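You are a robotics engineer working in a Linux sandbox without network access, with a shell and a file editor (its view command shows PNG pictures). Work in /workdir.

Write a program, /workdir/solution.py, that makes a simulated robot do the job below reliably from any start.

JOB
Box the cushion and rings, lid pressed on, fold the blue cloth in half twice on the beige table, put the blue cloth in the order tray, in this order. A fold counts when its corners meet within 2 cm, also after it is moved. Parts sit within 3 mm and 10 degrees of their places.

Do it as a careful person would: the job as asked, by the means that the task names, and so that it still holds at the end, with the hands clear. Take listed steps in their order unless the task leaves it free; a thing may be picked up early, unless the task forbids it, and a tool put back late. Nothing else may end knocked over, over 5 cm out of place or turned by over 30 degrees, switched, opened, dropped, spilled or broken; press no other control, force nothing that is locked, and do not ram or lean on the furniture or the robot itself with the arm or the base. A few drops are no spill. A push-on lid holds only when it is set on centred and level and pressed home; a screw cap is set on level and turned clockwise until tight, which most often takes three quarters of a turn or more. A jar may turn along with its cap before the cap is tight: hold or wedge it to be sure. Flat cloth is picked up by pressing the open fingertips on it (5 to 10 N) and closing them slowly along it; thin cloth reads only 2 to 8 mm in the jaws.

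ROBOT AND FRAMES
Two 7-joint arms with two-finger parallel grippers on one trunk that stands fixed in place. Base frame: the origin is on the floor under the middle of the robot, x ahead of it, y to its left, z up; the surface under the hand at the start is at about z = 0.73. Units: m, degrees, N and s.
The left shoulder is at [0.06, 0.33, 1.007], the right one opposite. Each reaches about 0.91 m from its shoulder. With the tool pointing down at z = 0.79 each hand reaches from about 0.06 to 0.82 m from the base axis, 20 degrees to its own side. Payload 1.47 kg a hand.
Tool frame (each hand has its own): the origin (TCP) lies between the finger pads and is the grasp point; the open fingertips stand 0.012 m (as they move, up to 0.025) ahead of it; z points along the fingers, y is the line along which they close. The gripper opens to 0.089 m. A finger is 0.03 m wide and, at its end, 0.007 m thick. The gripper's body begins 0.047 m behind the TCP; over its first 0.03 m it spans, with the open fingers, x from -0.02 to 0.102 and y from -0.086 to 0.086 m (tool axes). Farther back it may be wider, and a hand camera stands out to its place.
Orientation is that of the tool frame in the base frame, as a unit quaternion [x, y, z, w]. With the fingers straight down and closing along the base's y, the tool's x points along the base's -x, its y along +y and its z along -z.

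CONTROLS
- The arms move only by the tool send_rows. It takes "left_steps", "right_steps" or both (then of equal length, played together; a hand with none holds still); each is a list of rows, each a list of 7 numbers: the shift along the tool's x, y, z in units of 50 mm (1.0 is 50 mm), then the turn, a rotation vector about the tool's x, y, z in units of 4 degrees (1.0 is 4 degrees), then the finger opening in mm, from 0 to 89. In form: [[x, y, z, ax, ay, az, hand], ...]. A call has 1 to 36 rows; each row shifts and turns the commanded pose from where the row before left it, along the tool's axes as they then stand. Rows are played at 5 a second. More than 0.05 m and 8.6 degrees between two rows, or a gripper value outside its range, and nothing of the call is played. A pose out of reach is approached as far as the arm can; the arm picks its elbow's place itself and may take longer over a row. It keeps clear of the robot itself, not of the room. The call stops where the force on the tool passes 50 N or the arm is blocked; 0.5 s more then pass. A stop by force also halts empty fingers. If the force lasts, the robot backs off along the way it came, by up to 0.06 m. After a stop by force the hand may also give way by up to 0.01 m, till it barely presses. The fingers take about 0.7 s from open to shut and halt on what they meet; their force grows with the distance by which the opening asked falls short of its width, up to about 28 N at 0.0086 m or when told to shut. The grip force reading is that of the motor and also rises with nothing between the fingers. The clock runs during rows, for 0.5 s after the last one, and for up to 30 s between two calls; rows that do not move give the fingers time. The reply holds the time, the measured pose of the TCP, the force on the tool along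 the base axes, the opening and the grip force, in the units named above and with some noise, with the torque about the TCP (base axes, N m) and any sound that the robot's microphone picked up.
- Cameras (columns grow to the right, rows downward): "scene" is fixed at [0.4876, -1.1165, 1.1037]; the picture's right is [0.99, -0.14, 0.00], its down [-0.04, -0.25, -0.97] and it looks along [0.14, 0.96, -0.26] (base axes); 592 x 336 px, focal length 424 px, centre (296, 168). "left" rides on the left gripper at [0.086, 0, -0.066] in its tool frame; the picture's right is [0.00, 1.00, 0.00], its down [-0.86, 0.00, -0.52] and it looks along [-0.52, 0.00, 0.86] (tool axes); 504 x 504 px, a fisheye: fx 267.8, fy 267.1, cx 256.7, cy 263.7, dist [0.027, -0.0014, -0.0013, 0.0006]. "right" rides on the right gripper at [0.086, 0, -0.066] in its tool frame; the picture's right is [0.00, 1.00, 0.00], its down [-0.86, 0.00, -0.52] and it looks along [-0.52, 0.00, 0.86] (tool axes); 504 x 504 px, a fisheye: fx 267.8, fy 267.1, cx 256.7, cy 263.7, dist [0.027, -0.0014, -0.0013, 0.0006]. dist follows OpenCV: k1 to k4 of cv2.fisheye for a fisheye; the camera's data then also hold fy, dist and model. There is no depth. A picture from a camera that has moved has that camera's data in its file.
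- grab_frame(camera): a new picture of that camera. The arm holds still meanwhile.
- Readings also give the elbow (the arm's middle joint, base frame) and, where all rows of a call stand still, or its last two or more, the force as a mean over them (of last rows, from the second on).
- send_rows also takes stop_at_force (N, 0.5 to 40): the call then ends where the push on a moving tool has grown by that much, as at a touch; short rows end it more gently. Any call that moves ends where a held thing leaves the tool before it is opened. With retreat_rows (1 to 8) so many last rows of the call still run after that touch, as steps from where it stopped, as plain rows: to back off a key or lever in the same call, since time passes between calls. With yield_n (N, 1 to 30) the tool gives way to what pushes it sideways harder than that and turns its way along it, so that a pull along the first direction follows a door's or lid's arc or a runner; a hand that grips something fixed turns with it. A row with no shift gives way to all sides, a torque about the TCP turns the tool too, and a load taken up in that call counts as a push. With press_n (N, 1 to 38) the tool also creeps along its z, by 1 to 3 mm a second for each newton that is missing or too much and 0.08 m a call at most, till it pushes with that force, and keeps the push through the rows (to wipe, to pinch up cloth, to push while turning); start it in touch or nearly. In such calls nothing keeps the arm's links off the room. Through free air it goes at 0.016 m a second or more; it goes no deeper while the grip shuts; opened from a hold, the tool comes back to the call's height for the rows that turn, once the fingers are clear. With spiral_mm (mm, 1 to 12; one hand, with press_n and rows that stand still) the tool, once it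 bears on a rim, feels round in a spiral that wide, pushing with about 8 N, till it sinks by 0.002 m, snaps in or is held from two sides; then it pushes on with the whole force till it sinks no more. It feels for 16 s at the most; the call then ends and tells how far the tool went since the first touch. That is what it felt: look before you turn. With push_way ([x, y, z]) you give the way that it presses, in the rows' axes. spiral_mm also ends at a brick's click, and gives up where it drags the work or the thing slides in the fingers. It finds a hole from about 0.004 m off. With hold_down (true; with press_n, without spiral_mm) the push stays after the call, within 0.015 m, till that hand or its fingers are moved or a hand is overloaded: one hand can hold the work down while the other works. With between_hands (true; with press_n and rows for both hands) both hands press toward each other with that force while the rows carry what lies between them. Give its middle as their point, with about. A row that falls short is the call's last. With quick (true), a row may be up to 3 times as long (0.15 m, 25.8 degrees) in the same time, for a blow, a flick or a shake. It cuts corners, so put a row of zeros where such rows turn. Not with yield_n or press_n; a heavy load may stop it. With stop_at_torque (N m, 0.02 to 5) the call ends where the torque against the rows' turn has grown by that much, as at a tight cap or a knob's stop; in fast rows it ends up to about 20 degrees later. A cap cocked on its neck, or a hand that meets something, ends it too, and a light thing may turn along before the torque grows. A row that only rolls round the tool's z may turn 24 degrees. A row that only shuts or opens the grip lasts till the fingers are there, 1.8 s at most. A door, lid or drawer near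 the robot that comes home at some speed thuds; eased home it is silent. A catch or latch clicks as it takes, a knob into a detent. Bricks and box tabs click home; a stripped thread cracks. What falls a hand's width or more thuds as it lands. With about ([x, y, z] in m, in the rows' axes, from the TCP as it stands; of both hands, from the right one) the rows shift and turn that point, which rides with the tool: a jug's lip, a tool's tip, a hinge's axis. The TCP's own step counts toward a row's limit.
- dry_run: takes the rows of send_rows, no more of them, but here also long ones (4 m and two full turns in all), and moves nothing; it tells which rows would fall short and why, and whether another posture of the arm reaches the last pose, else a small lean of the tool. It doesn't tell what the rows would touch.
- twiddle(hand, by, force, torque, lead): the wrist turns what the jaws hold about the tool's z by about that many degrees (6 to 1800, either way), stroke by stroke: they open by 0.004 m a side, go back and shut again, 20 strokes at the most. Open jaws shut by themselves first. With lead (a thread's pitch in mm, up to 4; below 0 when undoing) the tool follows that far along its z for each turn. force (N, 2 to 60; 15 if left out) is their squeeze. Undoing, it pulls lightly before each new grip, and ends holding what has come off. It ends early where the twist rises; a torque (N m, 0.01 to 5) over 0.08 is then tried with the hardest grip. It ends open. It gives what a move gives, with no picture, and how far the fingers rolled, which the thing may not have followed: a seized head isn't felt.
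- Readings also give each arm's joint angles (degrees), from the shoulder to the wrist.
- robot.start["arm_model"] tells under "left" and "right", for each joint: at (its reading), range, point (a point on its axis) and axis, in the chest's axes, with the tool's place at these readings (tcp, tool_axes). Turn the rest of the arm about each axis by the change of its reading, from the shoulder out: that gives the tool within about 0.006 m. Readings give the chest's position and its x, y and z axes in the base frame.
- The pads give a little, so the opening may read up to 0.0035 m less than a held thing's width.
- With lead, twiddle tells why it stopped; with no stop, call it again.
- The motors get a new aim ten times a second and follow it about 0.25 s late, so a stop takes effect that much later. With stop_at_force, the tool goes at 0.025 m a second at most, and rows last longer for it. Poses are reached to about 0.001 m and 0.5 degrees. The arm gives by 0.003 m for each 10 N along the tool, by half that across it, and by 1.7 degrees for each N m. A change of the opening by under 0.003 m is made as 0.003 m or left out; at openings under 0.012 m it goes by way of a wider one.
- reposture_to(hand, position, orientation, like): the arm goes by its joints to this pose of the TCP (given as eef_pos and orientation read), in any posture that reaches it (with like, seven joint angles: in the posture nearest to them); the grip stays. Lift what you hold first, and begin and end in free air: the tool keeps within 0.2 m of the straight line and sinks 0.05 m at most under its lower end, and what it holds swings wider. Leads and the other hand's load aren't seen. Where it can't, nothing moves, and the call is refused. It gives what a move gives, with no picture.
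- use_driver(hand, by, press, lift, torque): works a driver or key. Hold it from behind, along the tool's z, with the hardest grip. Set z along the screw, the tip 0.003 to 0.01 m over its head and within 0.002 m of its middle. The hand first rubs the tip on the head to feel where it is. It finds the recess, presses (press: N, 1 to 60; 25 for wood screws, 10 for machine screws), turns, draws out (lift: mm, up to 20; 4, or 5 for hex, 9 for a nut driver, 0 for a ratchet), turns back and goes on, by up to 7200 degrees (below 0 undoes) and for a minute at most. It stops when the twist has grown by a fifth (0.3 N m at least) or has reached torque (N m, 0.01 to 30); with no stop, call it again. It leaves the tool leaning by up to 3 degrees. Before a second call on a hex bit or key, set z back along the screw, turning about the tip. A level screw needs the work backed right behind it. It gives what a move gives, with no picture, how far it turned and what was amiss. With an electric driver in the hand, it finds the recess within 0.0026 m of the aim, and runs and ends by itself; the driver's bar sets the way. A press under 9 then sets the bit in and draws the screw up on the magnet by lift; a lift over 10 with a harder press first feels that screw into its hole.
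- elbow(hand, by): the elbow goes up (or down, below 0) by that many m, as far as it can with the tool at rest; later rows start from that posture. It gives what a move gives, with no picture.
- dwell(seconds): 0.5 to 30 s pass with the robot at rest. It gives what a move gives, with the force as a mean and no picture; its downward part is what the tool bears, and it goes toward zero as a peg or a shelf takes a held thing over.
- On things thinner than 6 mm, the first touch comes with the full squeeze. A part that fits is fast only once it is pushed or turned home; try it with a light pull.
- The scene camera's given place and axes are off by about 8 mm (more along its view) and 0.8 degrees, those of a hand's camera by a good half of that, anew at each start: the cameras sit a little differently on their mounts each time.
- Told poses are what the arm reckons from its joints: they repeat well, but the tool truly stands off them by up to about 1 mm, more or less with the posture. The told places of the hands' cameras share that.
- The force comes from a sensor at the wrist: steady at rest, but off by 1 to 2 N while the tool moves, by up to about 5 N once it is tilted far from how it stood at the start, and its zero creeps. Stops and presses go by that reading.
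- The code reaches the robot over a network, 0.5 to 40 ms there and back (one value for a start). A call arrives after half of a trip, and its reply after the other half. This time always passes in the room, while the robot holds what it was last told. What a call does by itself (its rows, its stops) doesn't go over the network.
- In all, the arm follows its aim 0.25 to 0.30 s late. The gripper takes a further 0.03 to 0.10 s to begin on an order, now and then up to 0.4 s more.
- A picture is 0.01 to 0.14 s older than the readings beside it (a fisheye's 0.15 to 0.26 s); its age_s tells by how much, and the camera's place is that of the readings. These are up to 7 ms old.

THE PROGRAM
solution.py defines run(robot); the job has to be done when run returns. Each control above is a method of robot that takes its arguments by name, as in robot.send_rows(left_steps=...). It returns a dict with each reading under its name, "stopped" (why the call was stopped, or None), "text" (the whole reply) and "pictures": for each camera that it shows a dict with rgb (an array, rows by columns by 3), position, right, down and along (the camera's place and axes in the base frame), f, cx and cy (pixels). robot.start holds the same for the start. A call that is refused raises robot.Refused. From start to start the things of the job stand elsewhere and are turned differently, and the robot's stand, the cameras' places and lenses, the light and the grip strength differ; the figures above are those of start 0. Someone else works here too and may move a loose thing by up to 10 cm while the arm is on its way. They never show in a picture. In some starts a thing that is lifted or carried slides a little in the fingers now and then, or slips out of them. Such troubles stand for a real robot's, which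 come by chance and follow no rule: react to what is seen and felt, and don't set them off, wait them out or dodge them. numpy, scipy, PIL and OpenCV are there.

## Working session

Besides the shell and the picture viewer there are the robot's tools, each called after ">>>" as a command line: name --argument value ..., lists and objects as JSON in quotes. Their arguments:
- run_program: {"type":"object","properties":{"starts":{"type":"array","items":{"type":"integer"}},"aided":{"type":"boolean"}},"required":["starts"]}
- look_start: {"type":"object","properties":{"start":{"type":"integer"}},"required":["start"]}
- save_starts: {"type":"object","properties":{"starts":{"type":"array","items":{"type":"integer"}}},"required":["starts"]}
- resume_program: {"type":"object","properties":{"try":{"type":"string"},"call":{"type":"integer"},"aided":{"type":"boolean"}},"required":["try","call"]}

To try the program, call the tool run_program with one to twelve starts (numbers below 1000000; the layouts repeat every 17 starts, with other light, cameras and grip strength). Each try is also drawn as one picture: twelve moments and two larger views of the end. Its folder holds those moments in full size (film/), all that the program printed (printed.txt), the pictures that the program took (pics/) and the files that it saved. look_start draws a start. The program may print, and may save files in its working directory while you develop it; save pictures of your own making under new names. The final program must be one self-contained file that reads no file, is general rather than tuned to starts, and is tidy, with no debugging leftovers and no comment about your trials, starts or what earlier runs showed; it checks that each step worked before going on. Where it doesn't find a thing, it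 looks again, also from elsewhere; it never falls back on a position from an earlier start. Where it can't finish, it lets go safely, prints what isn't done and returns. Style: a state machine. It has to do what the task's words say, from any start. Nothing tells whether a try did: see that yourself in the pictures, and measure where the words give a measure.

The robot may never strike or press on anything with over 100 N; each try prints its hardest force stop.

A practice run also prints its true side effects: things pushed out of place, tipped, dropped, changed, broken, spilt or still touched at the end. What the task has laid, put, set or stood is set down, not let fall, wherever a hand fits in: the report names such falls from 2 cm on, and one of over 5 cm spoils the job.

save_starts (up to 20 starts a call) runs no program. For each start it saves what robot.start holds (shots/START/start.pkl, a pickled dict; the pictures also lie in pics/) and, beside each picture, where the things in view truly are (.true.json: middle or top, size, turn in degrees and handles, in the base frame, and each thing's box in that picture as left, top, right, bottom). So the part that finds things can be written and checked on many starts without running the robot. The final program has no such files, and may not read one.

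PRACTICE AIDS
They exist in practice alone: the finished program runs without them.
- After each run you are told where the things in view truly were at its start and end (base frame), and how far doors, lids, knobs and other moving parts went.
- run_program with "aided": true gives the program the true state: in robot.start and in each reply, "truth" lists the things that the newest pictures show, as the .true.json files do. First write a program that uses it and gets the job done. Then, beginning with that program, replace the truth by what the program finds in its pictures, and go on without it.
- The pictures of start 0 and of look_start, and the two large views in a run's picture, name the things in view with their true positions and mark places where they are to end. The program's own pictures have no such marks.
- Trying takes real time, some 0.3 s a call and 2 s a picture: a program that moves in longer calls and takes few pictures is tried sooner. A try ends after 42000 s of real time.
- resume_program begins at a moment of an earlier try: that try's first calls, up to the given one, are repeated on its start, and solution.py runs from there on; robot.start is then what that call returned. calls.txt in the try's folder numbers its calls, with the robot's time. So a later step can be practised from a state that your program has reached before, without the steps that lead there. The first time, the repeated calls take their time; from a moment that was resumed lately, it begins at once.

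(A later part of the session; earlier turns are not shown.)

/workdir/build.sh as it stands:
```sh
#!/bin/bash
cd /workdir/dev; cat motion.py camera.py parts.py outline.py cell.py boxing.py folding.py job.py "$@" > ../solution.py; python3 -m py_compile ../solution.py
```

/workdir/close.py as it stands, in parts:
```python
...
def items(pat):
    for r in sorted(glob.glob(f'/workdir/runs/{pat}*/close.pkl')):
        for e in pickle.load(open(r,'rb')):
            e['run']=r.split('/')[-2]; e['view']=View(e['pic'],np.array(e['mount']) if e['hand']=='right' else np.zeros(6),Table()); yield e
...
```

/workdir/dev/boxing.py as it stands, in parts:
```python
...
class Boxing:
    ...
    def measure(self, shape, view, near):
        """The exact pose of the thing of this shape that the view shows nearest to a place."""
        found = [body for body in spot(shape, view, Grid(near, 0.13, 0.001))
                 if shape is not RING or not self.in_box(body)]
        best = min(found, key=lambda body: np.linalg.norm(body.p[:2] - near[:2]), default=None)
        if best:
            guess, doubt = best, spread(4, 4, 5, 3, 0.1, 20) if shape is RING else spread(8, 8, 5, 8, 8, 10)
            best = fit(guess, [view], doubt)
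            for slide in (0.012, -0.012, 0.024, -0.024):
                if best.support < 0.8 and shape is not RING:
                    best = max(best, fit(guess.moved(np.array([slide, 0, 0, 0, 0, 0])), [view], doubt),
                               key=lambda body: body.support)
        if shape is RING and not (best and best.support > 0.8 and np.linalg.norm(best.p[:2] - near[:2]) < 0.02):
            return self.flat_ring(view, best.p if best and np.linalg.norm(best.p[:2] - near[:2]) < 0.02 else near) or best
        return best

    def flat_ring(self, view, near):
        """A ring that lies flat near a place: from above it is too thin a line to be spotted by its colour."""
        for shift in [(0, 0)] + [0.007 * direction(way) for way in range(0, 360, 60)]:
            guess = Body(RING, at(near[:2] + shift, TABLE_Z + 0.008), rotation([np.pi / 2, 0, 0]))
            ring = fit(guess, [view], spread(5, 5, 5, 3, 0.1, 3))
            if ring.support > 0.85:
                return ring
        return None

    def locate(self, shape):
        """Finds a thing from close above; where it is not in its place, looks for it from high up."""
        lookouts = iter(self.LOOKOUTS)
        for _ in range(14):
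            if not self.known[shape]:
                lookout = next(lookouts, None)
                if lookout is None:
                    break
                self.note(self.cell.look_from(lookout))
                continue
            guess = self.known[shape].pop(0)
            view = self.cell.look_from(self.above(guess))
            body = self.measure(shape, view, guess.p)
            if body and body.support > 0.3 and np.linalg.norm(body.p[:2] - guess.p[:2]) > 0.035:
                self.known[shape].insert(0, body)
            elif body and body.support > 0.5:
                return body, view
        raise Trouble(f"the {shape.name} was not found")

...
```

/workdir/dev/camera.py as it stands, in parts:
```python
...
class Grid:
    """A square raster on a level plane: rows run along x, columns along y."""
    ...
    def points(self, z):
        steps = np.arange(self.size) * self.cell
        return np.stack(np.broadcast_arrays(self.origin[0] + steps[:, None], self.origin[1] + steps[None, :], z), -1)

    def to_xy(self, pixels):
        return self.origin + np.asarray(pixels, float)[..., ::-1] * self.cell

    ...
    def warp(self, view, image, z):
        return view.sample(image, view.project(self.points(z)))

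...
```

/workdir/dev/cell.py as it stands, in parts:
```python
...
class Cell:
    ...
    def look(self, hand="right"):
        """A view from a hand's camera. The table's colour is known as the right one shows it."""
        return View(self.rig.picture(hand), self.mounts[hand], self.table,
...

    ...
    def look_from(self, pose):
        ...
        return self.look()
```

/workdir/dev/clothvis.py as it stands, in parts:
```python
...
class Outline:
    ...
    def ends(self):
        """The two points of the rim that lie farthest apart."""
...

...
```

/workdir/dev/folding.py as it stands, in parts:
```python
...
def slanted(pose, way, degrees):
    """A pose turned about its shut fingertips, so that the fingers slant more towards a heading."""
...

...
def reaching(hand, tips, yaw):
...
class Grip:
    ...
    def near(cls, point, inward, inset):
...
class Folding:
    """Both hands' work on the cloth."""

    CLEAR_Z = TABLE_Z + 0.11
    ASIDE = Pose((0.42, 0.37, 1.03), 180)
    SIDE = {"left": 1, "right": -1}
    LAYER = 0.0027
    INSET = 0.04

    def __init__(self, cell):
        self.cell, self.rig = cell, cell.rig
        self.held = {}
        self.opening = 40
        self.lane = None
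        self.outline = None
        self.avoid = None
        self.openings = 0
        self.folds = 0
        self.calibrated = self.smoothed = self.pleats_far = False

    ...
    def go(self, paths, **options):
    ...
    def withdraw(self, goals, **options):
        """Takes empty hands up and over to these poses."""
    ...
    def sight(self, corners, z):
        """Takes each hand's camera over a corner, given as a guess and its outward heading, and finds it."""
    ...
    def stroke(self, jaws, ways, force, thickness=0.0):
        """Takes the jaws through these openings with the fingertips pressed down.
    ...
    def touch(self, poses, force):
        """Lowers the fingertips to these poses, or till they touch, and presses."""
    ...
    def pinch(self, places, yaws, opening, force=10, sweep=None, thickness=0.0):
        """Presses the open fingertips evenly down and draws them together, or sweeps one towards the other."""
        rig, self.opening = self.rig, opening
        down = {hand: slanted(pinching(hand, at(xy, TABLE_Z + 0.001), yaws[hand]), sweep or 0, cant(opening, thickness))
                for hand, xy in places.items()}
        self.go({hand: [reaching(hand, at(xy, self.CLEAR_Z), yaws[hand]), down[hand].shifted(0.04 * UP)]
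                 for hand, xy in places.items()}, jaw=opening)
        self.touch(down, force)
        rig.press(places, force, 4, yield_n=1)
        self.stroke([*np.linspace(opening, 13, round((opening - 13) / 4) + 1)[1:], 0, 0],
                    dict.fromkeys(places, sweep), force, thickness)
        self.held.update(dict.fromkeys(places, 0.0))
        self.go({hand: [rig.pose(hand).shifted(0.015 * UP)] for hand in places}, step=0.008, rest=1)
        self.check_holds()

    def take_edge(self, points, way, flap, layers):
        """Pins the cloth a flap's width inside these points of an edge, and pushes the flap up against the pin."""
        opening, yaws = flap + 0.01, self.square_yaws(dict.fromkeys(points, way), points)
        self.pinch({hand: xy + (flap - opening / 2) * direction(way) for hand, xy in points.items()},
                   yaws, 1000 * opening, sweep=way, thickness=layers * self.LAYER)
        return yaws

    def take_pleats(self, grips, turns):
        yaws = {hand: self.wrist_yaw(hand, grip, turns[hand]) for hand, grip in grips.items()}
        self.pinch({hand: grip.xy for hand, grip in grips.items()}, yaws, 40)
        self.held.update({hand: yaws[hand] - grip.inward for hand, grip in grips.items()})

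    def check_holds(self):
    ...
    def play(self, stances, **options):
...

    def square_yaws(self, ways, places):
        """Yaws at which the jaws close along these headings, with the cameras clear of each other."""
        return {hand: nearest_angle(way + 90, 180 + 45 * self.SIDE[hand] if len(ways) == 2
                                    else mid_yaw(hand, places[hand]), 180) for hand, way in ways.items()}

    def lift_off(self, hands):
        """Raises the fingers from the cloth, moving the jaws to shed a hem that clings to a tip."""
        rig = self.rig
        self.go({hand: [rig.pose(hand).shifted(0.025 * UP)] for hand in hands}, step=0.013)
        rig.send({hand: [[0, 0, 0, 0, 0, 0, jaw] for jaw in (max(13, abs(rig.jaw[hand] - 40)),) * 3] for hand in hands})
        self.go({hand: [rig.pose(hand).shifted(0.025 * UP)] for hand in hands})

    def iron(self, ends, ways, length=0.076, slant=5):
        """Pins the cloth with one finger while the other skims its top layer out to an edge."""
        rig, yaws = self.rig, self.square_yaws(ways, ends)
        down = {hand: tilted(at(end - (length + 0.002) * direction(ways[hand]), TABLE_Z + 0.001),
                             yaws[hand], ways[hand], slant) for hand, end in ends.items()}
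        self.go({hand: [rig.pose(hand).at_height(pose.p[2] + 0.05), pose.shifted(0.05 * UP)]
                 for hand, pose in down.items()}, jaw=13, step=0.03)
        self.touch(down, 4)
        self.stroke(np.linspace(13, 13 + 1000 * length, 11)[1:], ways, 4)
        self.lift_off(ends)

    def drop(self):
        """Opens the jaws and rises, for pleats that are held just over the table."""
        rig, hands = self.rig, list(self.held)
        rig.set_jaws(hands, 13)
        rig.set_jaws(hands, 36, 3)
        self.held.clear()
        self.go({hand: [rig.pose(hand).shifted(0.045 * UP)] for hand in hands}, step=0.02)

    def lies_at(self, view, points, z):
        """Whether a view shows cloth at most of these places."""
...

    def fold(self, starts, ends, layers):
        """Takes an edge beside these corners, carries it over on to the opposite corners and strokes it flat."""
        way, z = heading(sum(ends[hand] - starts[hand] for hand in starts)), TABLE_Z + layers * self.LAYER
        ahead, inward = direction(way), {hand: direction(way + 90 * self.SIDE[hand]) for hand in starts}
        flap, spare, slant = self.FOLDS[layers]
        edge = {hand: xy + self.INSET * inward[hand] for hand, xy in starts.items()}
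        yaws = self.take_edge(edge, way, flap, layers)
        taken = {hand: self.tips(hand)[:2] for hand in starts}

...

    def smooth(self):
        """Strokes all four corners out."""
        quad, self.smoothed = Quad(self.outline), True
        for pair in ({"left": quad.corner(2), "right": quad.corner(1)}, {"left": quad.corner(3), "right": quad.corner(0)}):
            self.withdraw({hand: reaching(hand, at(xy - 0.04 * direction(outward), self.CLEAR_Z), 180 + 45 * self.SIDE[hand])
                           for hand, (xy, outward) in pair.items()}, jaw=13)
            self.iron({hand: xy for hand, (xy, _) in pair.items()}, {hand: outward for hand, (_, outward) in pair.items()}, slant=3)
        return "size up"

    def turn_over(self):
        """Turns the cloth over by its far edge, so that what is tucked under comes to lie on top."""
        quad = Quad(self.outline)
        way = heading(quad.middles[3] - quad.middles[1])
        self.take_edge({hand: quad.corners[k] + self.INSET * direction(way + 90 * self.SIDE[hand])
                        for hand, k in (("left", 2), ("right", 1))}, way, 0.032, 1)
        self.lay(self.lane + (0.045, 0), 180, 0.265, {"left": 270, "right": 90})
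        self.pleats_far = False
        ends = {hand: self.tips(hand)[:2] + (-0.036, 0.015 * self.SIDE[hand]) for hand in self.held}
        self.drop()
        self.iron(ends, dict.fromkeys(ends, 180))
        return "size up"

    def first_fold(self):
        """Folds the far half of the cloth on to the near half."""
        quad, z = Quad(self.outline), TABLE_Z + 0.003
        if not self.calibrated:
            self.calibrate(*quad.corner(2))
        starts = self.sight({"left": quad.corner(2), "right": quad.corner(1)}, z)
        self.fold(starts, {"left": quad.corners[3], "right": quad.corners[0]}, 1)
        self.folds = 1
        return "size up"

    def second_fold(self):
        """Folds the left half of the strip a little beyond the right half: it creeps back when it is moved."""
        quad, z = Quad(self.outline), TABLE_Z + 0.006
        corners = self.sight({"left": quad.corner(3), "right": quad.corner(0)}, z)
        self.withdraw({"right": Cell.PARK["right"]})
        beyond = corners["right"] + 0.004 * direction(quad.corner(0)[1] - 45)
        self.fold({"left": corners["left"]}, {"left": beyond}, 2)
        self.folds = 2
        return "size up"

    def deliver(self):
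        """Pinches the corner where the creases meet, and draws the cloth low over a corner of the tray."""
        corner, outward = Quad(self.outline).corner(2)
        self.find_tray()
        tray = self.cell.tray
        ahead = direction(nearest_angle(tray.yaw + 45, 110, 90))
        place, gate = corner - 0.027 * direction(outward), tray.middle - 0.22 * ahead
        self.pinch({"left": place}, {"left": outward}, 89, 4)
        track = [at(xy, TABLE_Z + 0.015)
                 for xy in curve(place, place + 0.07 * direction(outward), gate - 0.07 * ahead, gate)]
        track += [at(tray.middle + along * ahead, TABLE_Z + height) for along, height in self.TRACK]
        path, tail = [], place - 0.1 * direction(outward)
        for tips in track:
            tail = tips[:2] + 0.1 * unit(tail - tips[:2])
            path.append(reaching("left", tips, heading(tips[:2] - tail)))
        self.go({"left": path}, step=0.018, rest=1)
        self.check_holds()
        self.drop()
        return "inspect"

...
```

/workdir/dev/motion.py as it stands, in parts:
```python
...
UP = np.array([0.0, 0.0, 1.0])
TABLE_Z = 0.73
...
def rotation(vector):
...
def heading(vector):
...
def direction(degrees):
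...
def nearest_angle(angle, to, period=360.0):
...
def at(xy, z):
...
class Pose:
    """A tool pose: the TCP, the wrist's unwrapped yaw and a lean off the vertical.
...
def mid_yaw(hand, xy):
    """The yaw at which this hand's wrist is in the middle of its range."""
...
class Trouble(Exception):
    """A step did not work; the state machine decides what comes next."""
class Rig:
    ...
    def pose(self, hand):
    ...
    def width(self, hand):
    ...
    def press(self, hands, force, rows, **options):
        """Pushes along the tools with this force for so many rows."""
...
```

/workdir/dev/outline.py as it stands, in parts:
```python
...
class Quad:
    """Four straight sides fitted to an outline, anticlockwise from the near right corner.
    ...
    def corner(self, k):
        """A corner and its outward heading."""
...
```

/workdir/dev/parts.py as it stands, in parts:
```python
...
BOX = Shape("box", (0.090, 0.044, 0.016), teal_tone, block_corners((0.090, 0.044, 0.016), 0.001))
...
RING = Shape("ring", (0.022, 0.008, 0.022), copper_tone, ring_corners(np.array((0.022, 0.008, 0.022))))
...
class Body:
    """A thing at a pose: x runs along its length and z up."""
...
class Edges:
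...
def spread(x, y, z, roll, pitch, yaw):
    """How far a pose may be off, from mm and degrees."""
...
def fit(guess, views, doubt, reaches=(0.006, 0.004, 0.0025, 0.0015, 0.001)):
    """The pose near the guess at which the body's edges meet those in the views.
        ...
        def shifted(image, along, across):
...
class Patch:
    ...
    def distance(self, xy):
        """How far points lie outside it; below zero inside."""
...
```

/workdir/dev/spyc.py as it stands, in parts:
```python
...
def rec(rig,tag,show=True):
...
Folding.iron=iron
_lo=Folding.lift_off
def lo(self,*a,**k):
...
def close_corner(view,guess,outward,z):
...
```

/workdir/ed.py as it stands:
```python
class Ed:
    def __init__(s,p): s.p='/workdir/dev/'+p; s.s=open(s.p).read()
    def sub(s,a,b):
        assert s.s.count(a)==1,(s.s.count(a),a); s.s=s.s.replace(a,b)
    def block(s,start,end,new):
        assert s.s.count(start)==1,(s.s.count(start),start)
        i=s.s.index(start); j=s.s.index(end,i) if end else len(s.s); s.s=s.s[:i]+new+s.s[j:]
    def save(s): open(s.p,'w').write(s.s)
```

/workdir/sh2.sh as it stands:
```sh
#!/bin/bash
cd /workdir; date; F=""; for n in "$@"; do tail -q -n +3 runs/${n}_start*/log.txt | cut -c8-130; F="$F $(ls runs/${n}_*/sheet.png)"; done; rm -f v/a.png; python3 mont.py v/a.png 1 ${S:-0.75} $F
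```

```bash
cd /workdir && sed -n 330,470p dev/boxing.py && grep -n "^class Body" -A22 dev/parts.py && grep -n "^def spot" -A42 dev/parts.py | head -80
```

```text
        for _ in range(4):
            view = self.find_box(self.cell.look_from(self.above(self.box)))
            body = self.see_held(held, view)
            holding = self.carrier(body)
            self.box = facing(self.box, body.R[:, 0])
            seat = Body(shape, self.box.place((pick_place(view), 0, how.seat)), turn_z(self.box.yaw))
            seated = holding(seat)
            self.cell.travel(self.HAND, seated.shifted((how.depth + 0.016) * UP))
            rig.move(self.HAND, seated.shifted((how.depth + 0.005) * UP), step=0.01, rest=1)
            short = self.sink(seated)
            self.check_hold(shape)
            if how.depth - 0.0035 < short < how.depth + 0.004:
                rim = short if abs(short - how.depth) < 0.0025 else how.depth
                self.enter_by_corner(holding, Body(shape, seat.p + rim * UP, seat.R))
                short = self.sink(seated)
                self.check_hold(shape)
            entered = -0.003 < short < how.depth - 0.0035 and np.linalg.norm(rig.pose(self.HAND).lean - seated.lean) < 0.06
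            if entered:
                rig.press([self.HAND], how.force if short < 0.003 else 8, 7)
            if "snap" in rig.sounds or entered and rig.pose(self.HAND).p[2] < seated.p[2] + 0.0025:
                return self.let_go(shape)
            rig.move(self.HAND, rig.pose(self.HAND).shifted(0.025 * UP), step=0.005)
        raise Trouble(f"the {shape.name} does not go in")

    def free_hand(self):
        """Puts what the hand holds back where it came from, and lifts the open hand clear."""
        rig = self.rig
        if self.origin and 1000 * rig.width(self.HAND) > rig.jaw[self.HAND] + 3:
            now = rig.pose(self.HAND)
            if np.linalg.norm(now.p - self.origin.p) > 0.01:
                rig.move(self.HAND, now.at_height(Cell.TRAVEL_Z), self.origin.at_height(Cell.TRAVEL_Z),
                         self.origin.shifted(0.025 * UP), step=0.03)
                rig.move(self.HAND, self.origin.shifted(-0.02 * UP), step=0.003, stop_at_force=3)
            rig.set_jaws([self.HAND], min(89, 1000 * rig.width(self.HAND) + 12), 2)
        self.origin = None
        self.cell.rise(self.HAND)
        now = rig.pose(self.HAND)
        rig.move(self.HAND, Pose(at(now.p, TABLE_Z + 0.24), mid_yaw(self.HAND, now.p)), jaw=89, rest=2)
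        rig.unwind(self.HAND)
        self.note(self.cell.look())

    def empty_pockets(self, view):
        """The places along the box of the pockets that show no copper."""
        patch = np.stack(np.meshgrid(np.linspace(-0.006, 0.006, 9), np.linspace(-0.002, 0.002, 3), 0.029), -1)[:, :, 0]
        return [x for x in (-POCKET_PITCH, 0.0, POCKET_PITCH)
                if np.median(view.sample(view.green, view.project(self.box.place(patch + (x, 0, 0))))) > -0.2]

    # ---- states ----

    def survey(self):
        self.rig.follow({hand: [pose] for hand, pose in Cell.PARK.items()}, jaw=89, rest=2)
        views = []
        for lookout in self.LOOKOUTS:
            views.append(self.cell.look_from(lookout))
            self.note(views[-1])
            self.cell.board = self.cell.board or spot_board(views[-1], Grid(views[-1].p, 0.36, 0.0015))
            if len(views) > 1 and self.cell.board and all(self.known.values()):
                worth, self.station = max((self.free_place(view) for view in views), key=lambda place: place[0])
                if worth > -0.03:
                    return "set box"
        raise Trouble("not all things were found, or no free place for the box")

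    def set_box(self):
        self.box = self.set_down(self.pick(*self.locate(BOX)), self.station)
        return "calibrate"

    def calibrate(self):
        poses = [Pose(at(self.box.p[:2] + back * direction(yaw), TABLE_Z + z), yaw)
                 for yaw, back, z in ((180, 0.02, 0.09), (100, 0.08, 0.10), (180, 0.06, 0.25), (260, 0.08, 0.10))]
        self.rig.set_jaws([self.HAND], 89)
        views = [self.cell.look_from(pose) for pose in poses]
        seen = [self.measure(BOX, view, self.box.p) for view in views]
        mount = calibrate(self.level_box(), views, seen) if all(body and body.support > 0.6 for body in seen) else None
        if mount is None:
            self.find_box()
            raise Trouble("the views of the box disagree")
        self.cell.mounts["right"], self.calibrated = mount, True
        return "cushion"

    def put_cushion(self):
        self.has_cushion = False
        self.insert(self.pick(*self.locate(CUSHION)))
        self.has_cushion = True
        self.find_box(self.cell.look_from(self.above(self.box)))
        if self.box.tilt > 5 or abs(self.box.p[2] - TABLE_Z - BOX.size[2] / 2) > 0.003:
            self.known[CUSHION] = [Body(CUSHION, self.box.p, self.box.R)]
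            self.box = self.level_box()
            raise Trouble("the cushion is not seated")
        return "ring"

    def put_ring(self):
        if not self.empty_pockets(self.find_box(self.cell.look_from(self.above(self.box)))):
            return "lid"
        ring, view = self.locate(RING)
        if ring.tilt > 45:
            self.stand_up(ring)
            return "ring"
        held = self.pick(ring, view)
        if abs(held.p[0]) > 0.004:
            self.known[RING].insert(0, self.set_down(held, self.spare_place(ring)))
        else:
            self.insert(held, lambda view: self.empty_pockets(view)[0])
        return "ring"

    def put_lid(self):
        self.insert(self.pick(*self.locate(LID)))
        return "press"

    def press_lid(self):
        """Presses on the lid with the fingertips, unless it has been heard to snap home."""
        rig = self.rig
        for along in (0.0, 0.02, -0.02):
            if "snap" in rig.sounds:
                break
            self.known[LID] = [Body(LID, self.box.p + FITS[LID].seat * UP, self.box.R)]
            lid, _ = self.locate(LID)
            if lid.tilt > 5 or abs(lid.p[2] - self.box.p[2] - FITS[LID].seat) > 0.005:
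                self.known[LID] = [lid]
                return "lid"
            self.box = Body(BOX, at(lid.p, self.box.p[2]), turn_z(lid.yaw))
            touch = Pose(lid.place((along, 0, 0.04)), nearest_angle(lid.yaw, mid_yaw(self.HAND, lid.p), 180))
            self.cell.travel(self.HAND, touch.shifted(0.012 * UP), jaw=20)
            rig.move(self.HAND, touch.shifted(-0.008 * UP), step=0.002, stop_at_force=3)
            for force in (14, 26, 33, 38):
                if "snap" not in rig.sounds:
                    rig.press([self.HAND], force, 8)
            self.cell.rise(self.HAND)
        if "snap" not in rig.sounds:
            raise Trouble("the lid did not snap home")
        return "lane"
59:class Body:
60-    """A thing at a pose: x runs along its length and z up."""
61-
62-    def __init__(self, shape, p, R, support=0.0):
63-        self.shape, self.p, self.R, self.support = shape, np.array(p, float), R, support
64-
65-    @property
66-    def yaw(self):
67-        return heading(self.R[:, 0])
68-
69-    @property
70-    def tilt(self):
71-        return float(np.degrees(np.arccos(np.clip(self.R[2, 2], -1, 1))))
72-
73-    @property
74-    def top(self):
75-        return self.p[2] + self.shape.size[2] / 2
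76-
77-    def place(self, points):
78-        return self.p + np.asarray(points) @ self.R.T
79-
80-    def moved(self, by):
81-        """This body after a shift and a turn, both in its own axes."""
191:def spot_teal(view, grid):
192-    """The open box and the lid, which is told by the pale writing on it."""
193-    z = TABLE_Z + 0.025
194-    green, blue = grid.warp(view, view.green, z), grid.warp(view, view.blue, z)
195-    mask = ndimage.binary_opening((green > 0.17) & (blue < 0.6 * green), iterations=3)
196-    found = []
197-    for blob in blobs(ndimage.binary_fill_holes(mask)):
198-        if not 0.0018 < blob.sum() * grid.cell ** 2 < 0.012 or np.median(green[blob]) < 0.22:
199-            continue
200-        core = green[ndimage.binary_erosion(blob, iterations=int(0.011 / grid.cell))]
201-        if core.size == 0:
202-            continue
203-        shape = LID if np.percentile(core, 3) < 0.65 * np.median(core) else BOX
204-        middle, _, _, yaw = long_side(grid.to_xy(np.argwhere(blob)[:, ::-1]))
205-        found.append(Body(shape, at(middle, TABLE_Z + 0.005 + shape.size[2] / 2), turn_z(yaw)))
206-    return found
207-
208-
209:def spot_cushion(view, grid):
210-    """The place that looks most like three dark pockets in a cream face."""
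211-    z = TABLE_Z + 0.028
212-    level = cv2.GaussianBlur(grid.warp(view, view.level, z), (0, 0), 0.0017 / grid.cell)
213-    tint = cv2.GaussianBlur(grid.warp(view, np.abs(view.green), z), (0, 0), 0.0017 / grid.cell)
214-    face = np.where((tint < 0.1) & (level > -0.9), level, np.float32(-9))
215-    face[~ndimage.binary_erosion(on_table(view, grid, z) & grid.shown(view, z), iterations=2)] = -9
216-    margin = int(0.012 / grid.cell)
217-    face[:margin] = face[-margin:] = face[:, :margin] = face[:, -margin:] = -9
218-    best = (0.2, None)
219-    for yaw in range(0, 180, 6):
220-        def shifted(image, along, across):
221-            by = (along * direction(yaw) + across * direction(yaw + 90)) / grid.cell
222-            return np.roll(image, -np.round(by).astype(int), (0, 1))
223-
224-        contrast = np.minimum(shifted(face, 0, 0.011), shifted(face, 0, -0.011)) - level
225-        pockets = np.array([shifted(contrast, k * POCKET_PITCH + d, 0) for k in (-1, 0, 1) for d in (-0.006, 0.006)])
226-        beyond = np.minimum(shifted(contrast, -0.054, 0), shifted(contrast, 0.054, 0))
227-        score = 0.6 * pockets.min(0) + 0.4 * pockets.mean(0) - np.maximum(beyond, 0)
228-        if score.max() > best[0]:
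229-            best = (score.max(), Body(CUSHION, at(grid.to_xy(np.unravel_index(score.argmax(), score.shape)[::-1]),
230-                                                  z - 0.012), turn_z(yaw), score.max()))
231-    return [best[1]] if best[1] else []
232-
233-
234:def spot_rings(view, grid):
235-    """Small patches of a redder hue than wood has, the clearest first."""
236-    z = TABLE_Z + 0.016
237-    copper = np.minimum(-view.green, 0.6 * view.blue - view.green) * (view.level > -2.0)
238-    copper = grid.warp(view, copper, z)
239-    near, far = (cv2.GaussianBlur(copper, (0, 0), width / grid.cell) for width in (0.003, 0.015))
240-    peak = (near - np.maximum(far, 0)) * on_table(view, grid, z)
241-    found = []
242-    for row, column in np.argwhere((peak > 0.09) & (peak == ndimage.maximum_filter(peak, int(0.034 / grid.cell)))):
243-        middle = grid.to_xy((column, row))
244-        points = grid.to_xy(np.argwhere(copper > 0.5 * near[row, column])[:, ::-1])
245-        for _ in range(3):
246-            inside = points[np.linalg.norm(points - middle, axis=1) < 0.017]
247-            middle = inside.mean(0) if len(inside) else middle
248-        if len(inside) * grid.cell ** 2 > 0.00005:
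249-            yaw = heading(np.linalg.svd(inside - middle, full_matrices=False)[2][0])
250-            found.append(Body(RING, at(middle, z), turn_z(yaw), peak[row, column]))
251-    return sorted(found, key=lambda ring: -ring.support)
252-
253-
254-SPOTTERS = {BOX: spot_teal, LID: spot_teal, CUSHION: spot_cushion, RING: spot_rings}
255-
256-
257:def spot(shape, view, grid):
258-    return [body for body in SPOTTERS[shape](view, grid) if body.shape is shape]
259-
260-
261-class Patch:
262-    """A rectangle on the table: the footprint of the board, the tray or a part."""
263-
264-    def __init__(self, middle, length, width, yaw):
265-        self.middle, self.half, self.yaw = np.asarray(middle)[:2], np.array([length, width]) / 2, yaw
266-        self.axes = turn_z(yaw)[:2, :2]
267-        self.corners = self.middle + rectangle(length, width, 0)[:, :2] @ self.axes.T
268-
269-    def distance(self, xy):
270-        """How far points lie outside it; below zero inside."""
```

```bash
cd /workdir && cat > e.py <<'EOF'
from ed import Ed
e=Ed('parts.py')
e.sub('''SPOTTERS = {BOX''','''def spot_flat_ring(view, near, z):
    """A ring that lies flat near a place: from above it is only a thin red circle."""
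    grid, half = Grid(near, 0.035, 0.0005), 32
    red, steps = grid.warp(view, -view.green, z), np.arange(-half, half + 1) * grid.cell
    radius, angle = np.hypot(steps[:, None], steps), np.arctan2(steps[:, None], steps)
    contrasts = []
    for way in np.radians(range(0, 360, 60)):
        rim, beside = (np.exp(-((radius - r) / 0.001) ** 2) * (np.cos(angle - way) > 0.85) for r in (0.0098, 0.014))
        contrasts.append(cv2.filter2D(red, -1, rim / rim.sum() - beside / beside.sum()))
    score = np.min(contrasts, axis=0)[half:-half, half:-half]
    if score.max() < 0.03:
        return None
    middle = grid.to_xy(np.add(np.unravel_index(score.argmax(), score.shape)[::-1], half))
    return Body(RING, at(middle, z - RING.size[1] / 2), rotation([np.pi / 2, 0, 0]))


SPOTTERS = {BOX''')
e.save()
e=Ed('boxing.py')
e.block('    def flat_ring(self','    def locate(','''    def flat_ring(self, view, near):
        """A ring that seems to lie flat near a place, if a look from aside bears that out."""
        ring = spot_flat_ring(view, near, TABLE_Z + RING.size[1] + 0.009 * (self.cell.board.distance(near) < 0))
        if ring is None:
            return None
        aside = self.cell.look_from(Pose(at(ring.p, TABLE_Z + 0.08), mid_yaw(self.HAND, ring.p)))
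        ring = fit(ring, [aside], spread(4, 4, 2, 3, 0.1, 3))
        return ring if ring.support > 0.8 else None

''')
e.sub('''        if shape is RING and not (best and best.support > 0.8 and np.linalg.norm(best.p[:2] - near[:2]) < 0.02):
            return self.flat_ring(view, best.p if best and np.linalg.norm(best.p[:2] - near[:2]) < 0.02 else near) or best
        return best
''','''        here = best is not None and np.linalg.norm(best.p[:2] - near[:2]) < 0.02
        if shape is RING and not (here and best.support > 0.8):
            return self.flat_ring(view, best.p if here else near) or best
        return best
''')
e.save()

e=Ed('folding.py')
e.sub('''    LAYER = 0.0027
    INSET = 0.04
''','''    LAYER = 0.0027
    PRESSED_LAYER = 0.0011
    FLAP = 0.03
    INSET = 0.028
    TRAY_TRACK = ((-0.185, 0.055), (-0.12, 0.088), (-0.06, 0.092), (0.01, 0.09), (0.055, 0.05), (0.085, 0.012))
''')
e.sub('''        rig.press(places, force, 4, yield_n=1)
        self.stroke(''','''        if sweep is None:
            rig.press(places, force, 4, yield_n=1)
        self.stroke(''')
e.block('    def take_edge(','    def take_pleats(','''    def take_edge(self, points, way, layers):
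        """Pins the cloth a flap's width inside these points of an edge, and pushes the flap up against the pin."""
        opening, yaws = self.FLAP + 0.01, self.square_yaws(dict.fromkeys(points, way))
        self.pinch({hand: xy + (self.FLAP - opening / 2) * direction(way) for hand, xy in points.items()},
                   yaws, 1000 * opening, 12, way, layers * self.PRESSED_LAYER)
        return yaws

''')
e.block('    def square_yaws(','    def lift_off(','''    def square_yaws(self, ways):
        """Yaws at which the jaws close along these headings; the cameras stay clear of each other and the table."""
        return {hand: nearest_angle(way + 90, 180 + 45 * self.SIDE[hand] if len(ways) == 2 else 45, 180)
                for hand, way in ways.items()}

''')
e.sub('self.square_yaws(ways, ends)','self.square_yaws(ways)')
e.sub('''    def drop(self):''','''    def pat(self, places):
        """Presses the shut fingertips down at these places, to flatten a crease."""
        down = {hand: reaching(hand, at(xy, TABLE_Z), self.rig.pose(hand).yaw) for hand, xy in places.items()}
        self.go({hand: [pose.shifted(0.04 * UP)] for hand, pose in down.items()}, jaw=0)
        self.touch(down, 12)
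        self.lift_off(places)

    def drop(self):''')
e.block('    def fold(self','    def smooth(','''    def fold(self, starts, ends, layers, slant):
        """Takes an edge beside these corners, carries it over on to the opposite corners and strokes it flat."""
        way, z = heading(sum(ends[hand] - starts[hand] for hand in starts)), TABLE_Z + layers * self.LAYER
        ahead, inward = direction(way), {hand: direction(way + 90 * self.SIDE[hand]) for hand in starts}
        edge = {hand: xy + self.INSET * inward[hand] for hand, xy in starts.items()}
        yaws = self.take_edge(edge, way, layers)
        taken = {hand: self.tips(hand)[:2] for hand in starts}

        def stance(hand, share, height):
            goal = ends[hand] + self.INSET * inward[hand] - self.FLAP * ahead
            tips = at(taken[hand] + share * (goal - taken[hand]), TABLE_Z + height)
            return slanted(reaching(hand, tips, yaws[hand]), way + 180, share * slant)

        def carry(*track):
            self.play([{hand: stance(hand, *point) for hand in starts} for point in track], step=0.018, rest=2)
            self.check_holds()

        def lay_down(edge, way):
            self.drop()
            for aside in (0.034, 0.0):
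                self.iron({hand: xy + aside * inward[hand] for hand, xy in edge.items()}, dict.fromkeys(edge, way))

        if layers == 2 and self.rig.width("left") < 0.0035:
            lay_down(edge, way + 180)
            raise Trouble("the lower layer is not between the fingers")
        carry((0.12, 0.05), (0.3, 0.09))
        if layers == 2 and self.lies_at(self.cell.look("left"), edge["left"] + 0.015 * ahead
                                        + np.outer(np.linspace(-0.015, 0.04, 9), inward["left"]), z):
            carry((0.1, 0.04), (0, 0.018))
            lay_down(edge, way + 180)
            raise Trouble("the lower layer stayed behind")
        carry((0.5, 0.112), (0.72, 0.093))
        if layers == 1:
            for hand in starts:
                seen = close_corner(self.cell.look(hand), ends[hand], way - 45 * self.SIDE[hand], z)
                ends[hand] = ends[hand] if seen is None else seen
        carry((0.9, 0.052), (1, 0.028), (1, z - TABLE_Z + 0.012))
        lay_down({hand: xy + self.INSET * inward[hand] for hand, xy in ends.items()}, way)
        self.pat({hand: xy + 0.018 * inward[hand] - 0.02 * ahead for hand, xy in ends.items()})

''')
e.sub('''(("left", 2), ("right", 1))}, way, 0.032, 1)''','''(("left", 2), ("right", 1))}, way, 1)''')
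e.sub('''"right": quad.corners[0]}, 1)''','''"right": quad.corners[0]}, 1, 12)''')
e.block('    def second_fold(','    def deliver(','''    def second_fold(self):
        """Folds the left half of the strip on to the right half."""
        quad, z = Quad(self.outline), TABLE_Z + 0.006
        corners = self.sight({"left": quad.corner(3), "right": quad.corner(0)}, z)
        self.withdraw({"right": Cell.PARK["right"]})
        self.fold({"left": corners["left"]}, {"left": corners["right"]}, 2, 20)
        self.folds = 2
        return "size up"

''')
e.sub('self.TRACK]','self.TRAY_TRACK]')
e.save()
e=Ed('spyc.py')
e.sub('''_lo=Folding.lift_off''','''_pat=Folding.pat
def pat(self,*a,**k):
    _pat(self,*a,**k); rec(self.rig,'ironed')
Folding.pat=pat
_lo=Folding.lift_off''')
e.save()
EOF
python3 e.py && grep -n "^RING" dev/parts.py && ./var.sh 0 qlib.py q18.py && echo ok
```

```text
53:RING = Shape("ring", (0.022, 0.008, 0.022), copper_tone, ring_corners(np.array((0.022, 0.008, 0.022))))
ok
```

>>> resume_program --try "069_start37" --call 249 --aided true

```text
start 37: the program ran to its end; ended at 621 s after 145 calls; force stops 0; side effects: none; picture: runs/087_start37/film.png
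truly, at the start (base frame, m): ring box middle [0.292, -0.216, 0.747], turned 126.0 degrees; ring cushion middle [0.439, -0.122, 0.751], turned -162.0 degrees; copper ring middle [0.392, -0.191, 0.75], turned 118.0 degrees; copper ring middle [0.266, -0.353, 0.741], turned -18.0 degrees; copper ring middle [0.324, -0.357, 0.741], turned 132.0 degrees; ring box lid middle [0.292, -0.05, 0.754], turned -125.0 degrees; blue cloth middle [0.431, 0.129, 0.746], its own corners [[0.494, 0.043, 0.731], [0.43, 0.132, 0.731], [0.338, 0.237, 0.731], [0.498, 0.132, 0.731]], 28% lying open; beige table top [0.596, 0.152, 0.73], turned 90.0 degrees; order tray top [0.382, 0.446, 0.734], turned -100.0 degrees; grey work board middle [0.377, -0.156, 0.737], turned -75.0 degrees; order tray middle [0.382, 0.446, 0.744], turned -100.0 degrees
truly, at the end (base frame, m): ring box middle [0.609, -0.26, 0.738], turned -177.0 degrees; ring box lid middle [0.609, -0.26, 0.762], turned -177.0 degrees; blue cloth middle [0.378, 0.455, 0.744], its own corners [[0.455, 0.384, 0.745], [0.452, 0.369, 0.735], [0.451, 0.388, 0.748], [0.463, 0.401, 0.74]], 22% lying open; beige table top [0.596, 0.152, 0.73], turned 90.0 degrees; order tray top [0.382, 0.446, 0.734], turned -100.0 degrees; order tray middle [0.382, 0.446, 0.744], turned -100.0 degrees; grey work board middle [0.377, -0.157, 0.737], turned -75.0 degrees
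```

```bash
cd /workdir && ./sh2.sh 087
```

```text
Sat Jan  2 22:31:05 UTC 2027
observe top1 cover 1.07 true [312, 310, 300, 310] quad [314, 308, 309, 309] flaw 9
pinch l 2.0mm 3N r 2.8mm 6N
12, 12]
  first_ dropped  14,-3,14 3,-1,9 slid 3,0 3,4
  first_ ironed   12,-3,14 3,-2,8 slid 3,-2 5,6
  first_ ironed   10,-4,12 4,-2,8 slid 2,-1 5,6
  first_ ironed   7,-4,11 5,-2,7 slid 3,-2 4,6
observe top2 cover 0.55 true [310, 14, 308, 9] quad [157, 321, 153, 312] flaw 8
  second pinched  8,-4,11 26,283,39 14,287,21 slid -1,2
pinch l 8.4mm 22N
20]
  second dropped  5,-4,9 15,-6,12 4,1,16 slid 0,2
  second ironed   5,-4,8 15,-8,5 6,3,19 slid 1,2 XY 17 3D 20
  second ironed   5,-4,8 15,-7,4 5,1,16 slid 1,2 XY 17 3D 18
  second ironed   4,-4,7 15,-7,4 5,2,14 slid 2,1 XY 17 3D 17
observe top3 cover 0.28 true [12, 9, 15, 17] quad [152, 159, 160, 159] flaw 4
  delive before   4,-4,7 15,-7,4 5,2,14 XY 17 3D 17
  delive pinched  5,-3,8 13,-5,4 4,5,15 XY 14 3D 17
pinch l 4.8mm 23N
0]
  delive landed   3,16,6 10,33,1 -2,19,9 XY 34 3D 34
  delive dropped  3,15,10 11,32,5 -1,19,13 XY 34 3D 34
  delive final    3,15,10 11,32,5 -1,19,13 XY 34 3D 34
inspect top4 cover 0.25 true [19, 18, 23, 19] quad [167, 145, 145, 152] flaw 18 in tray -0.032
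1
```

View /workdir/v/a.png

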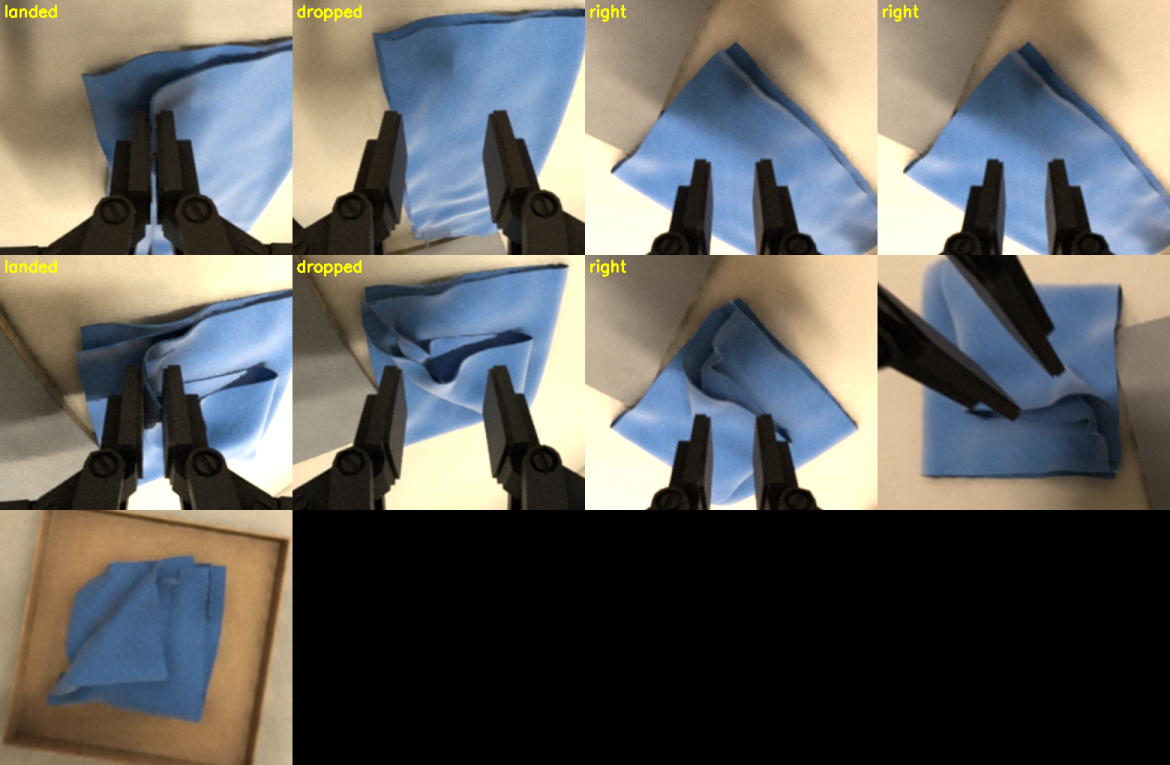

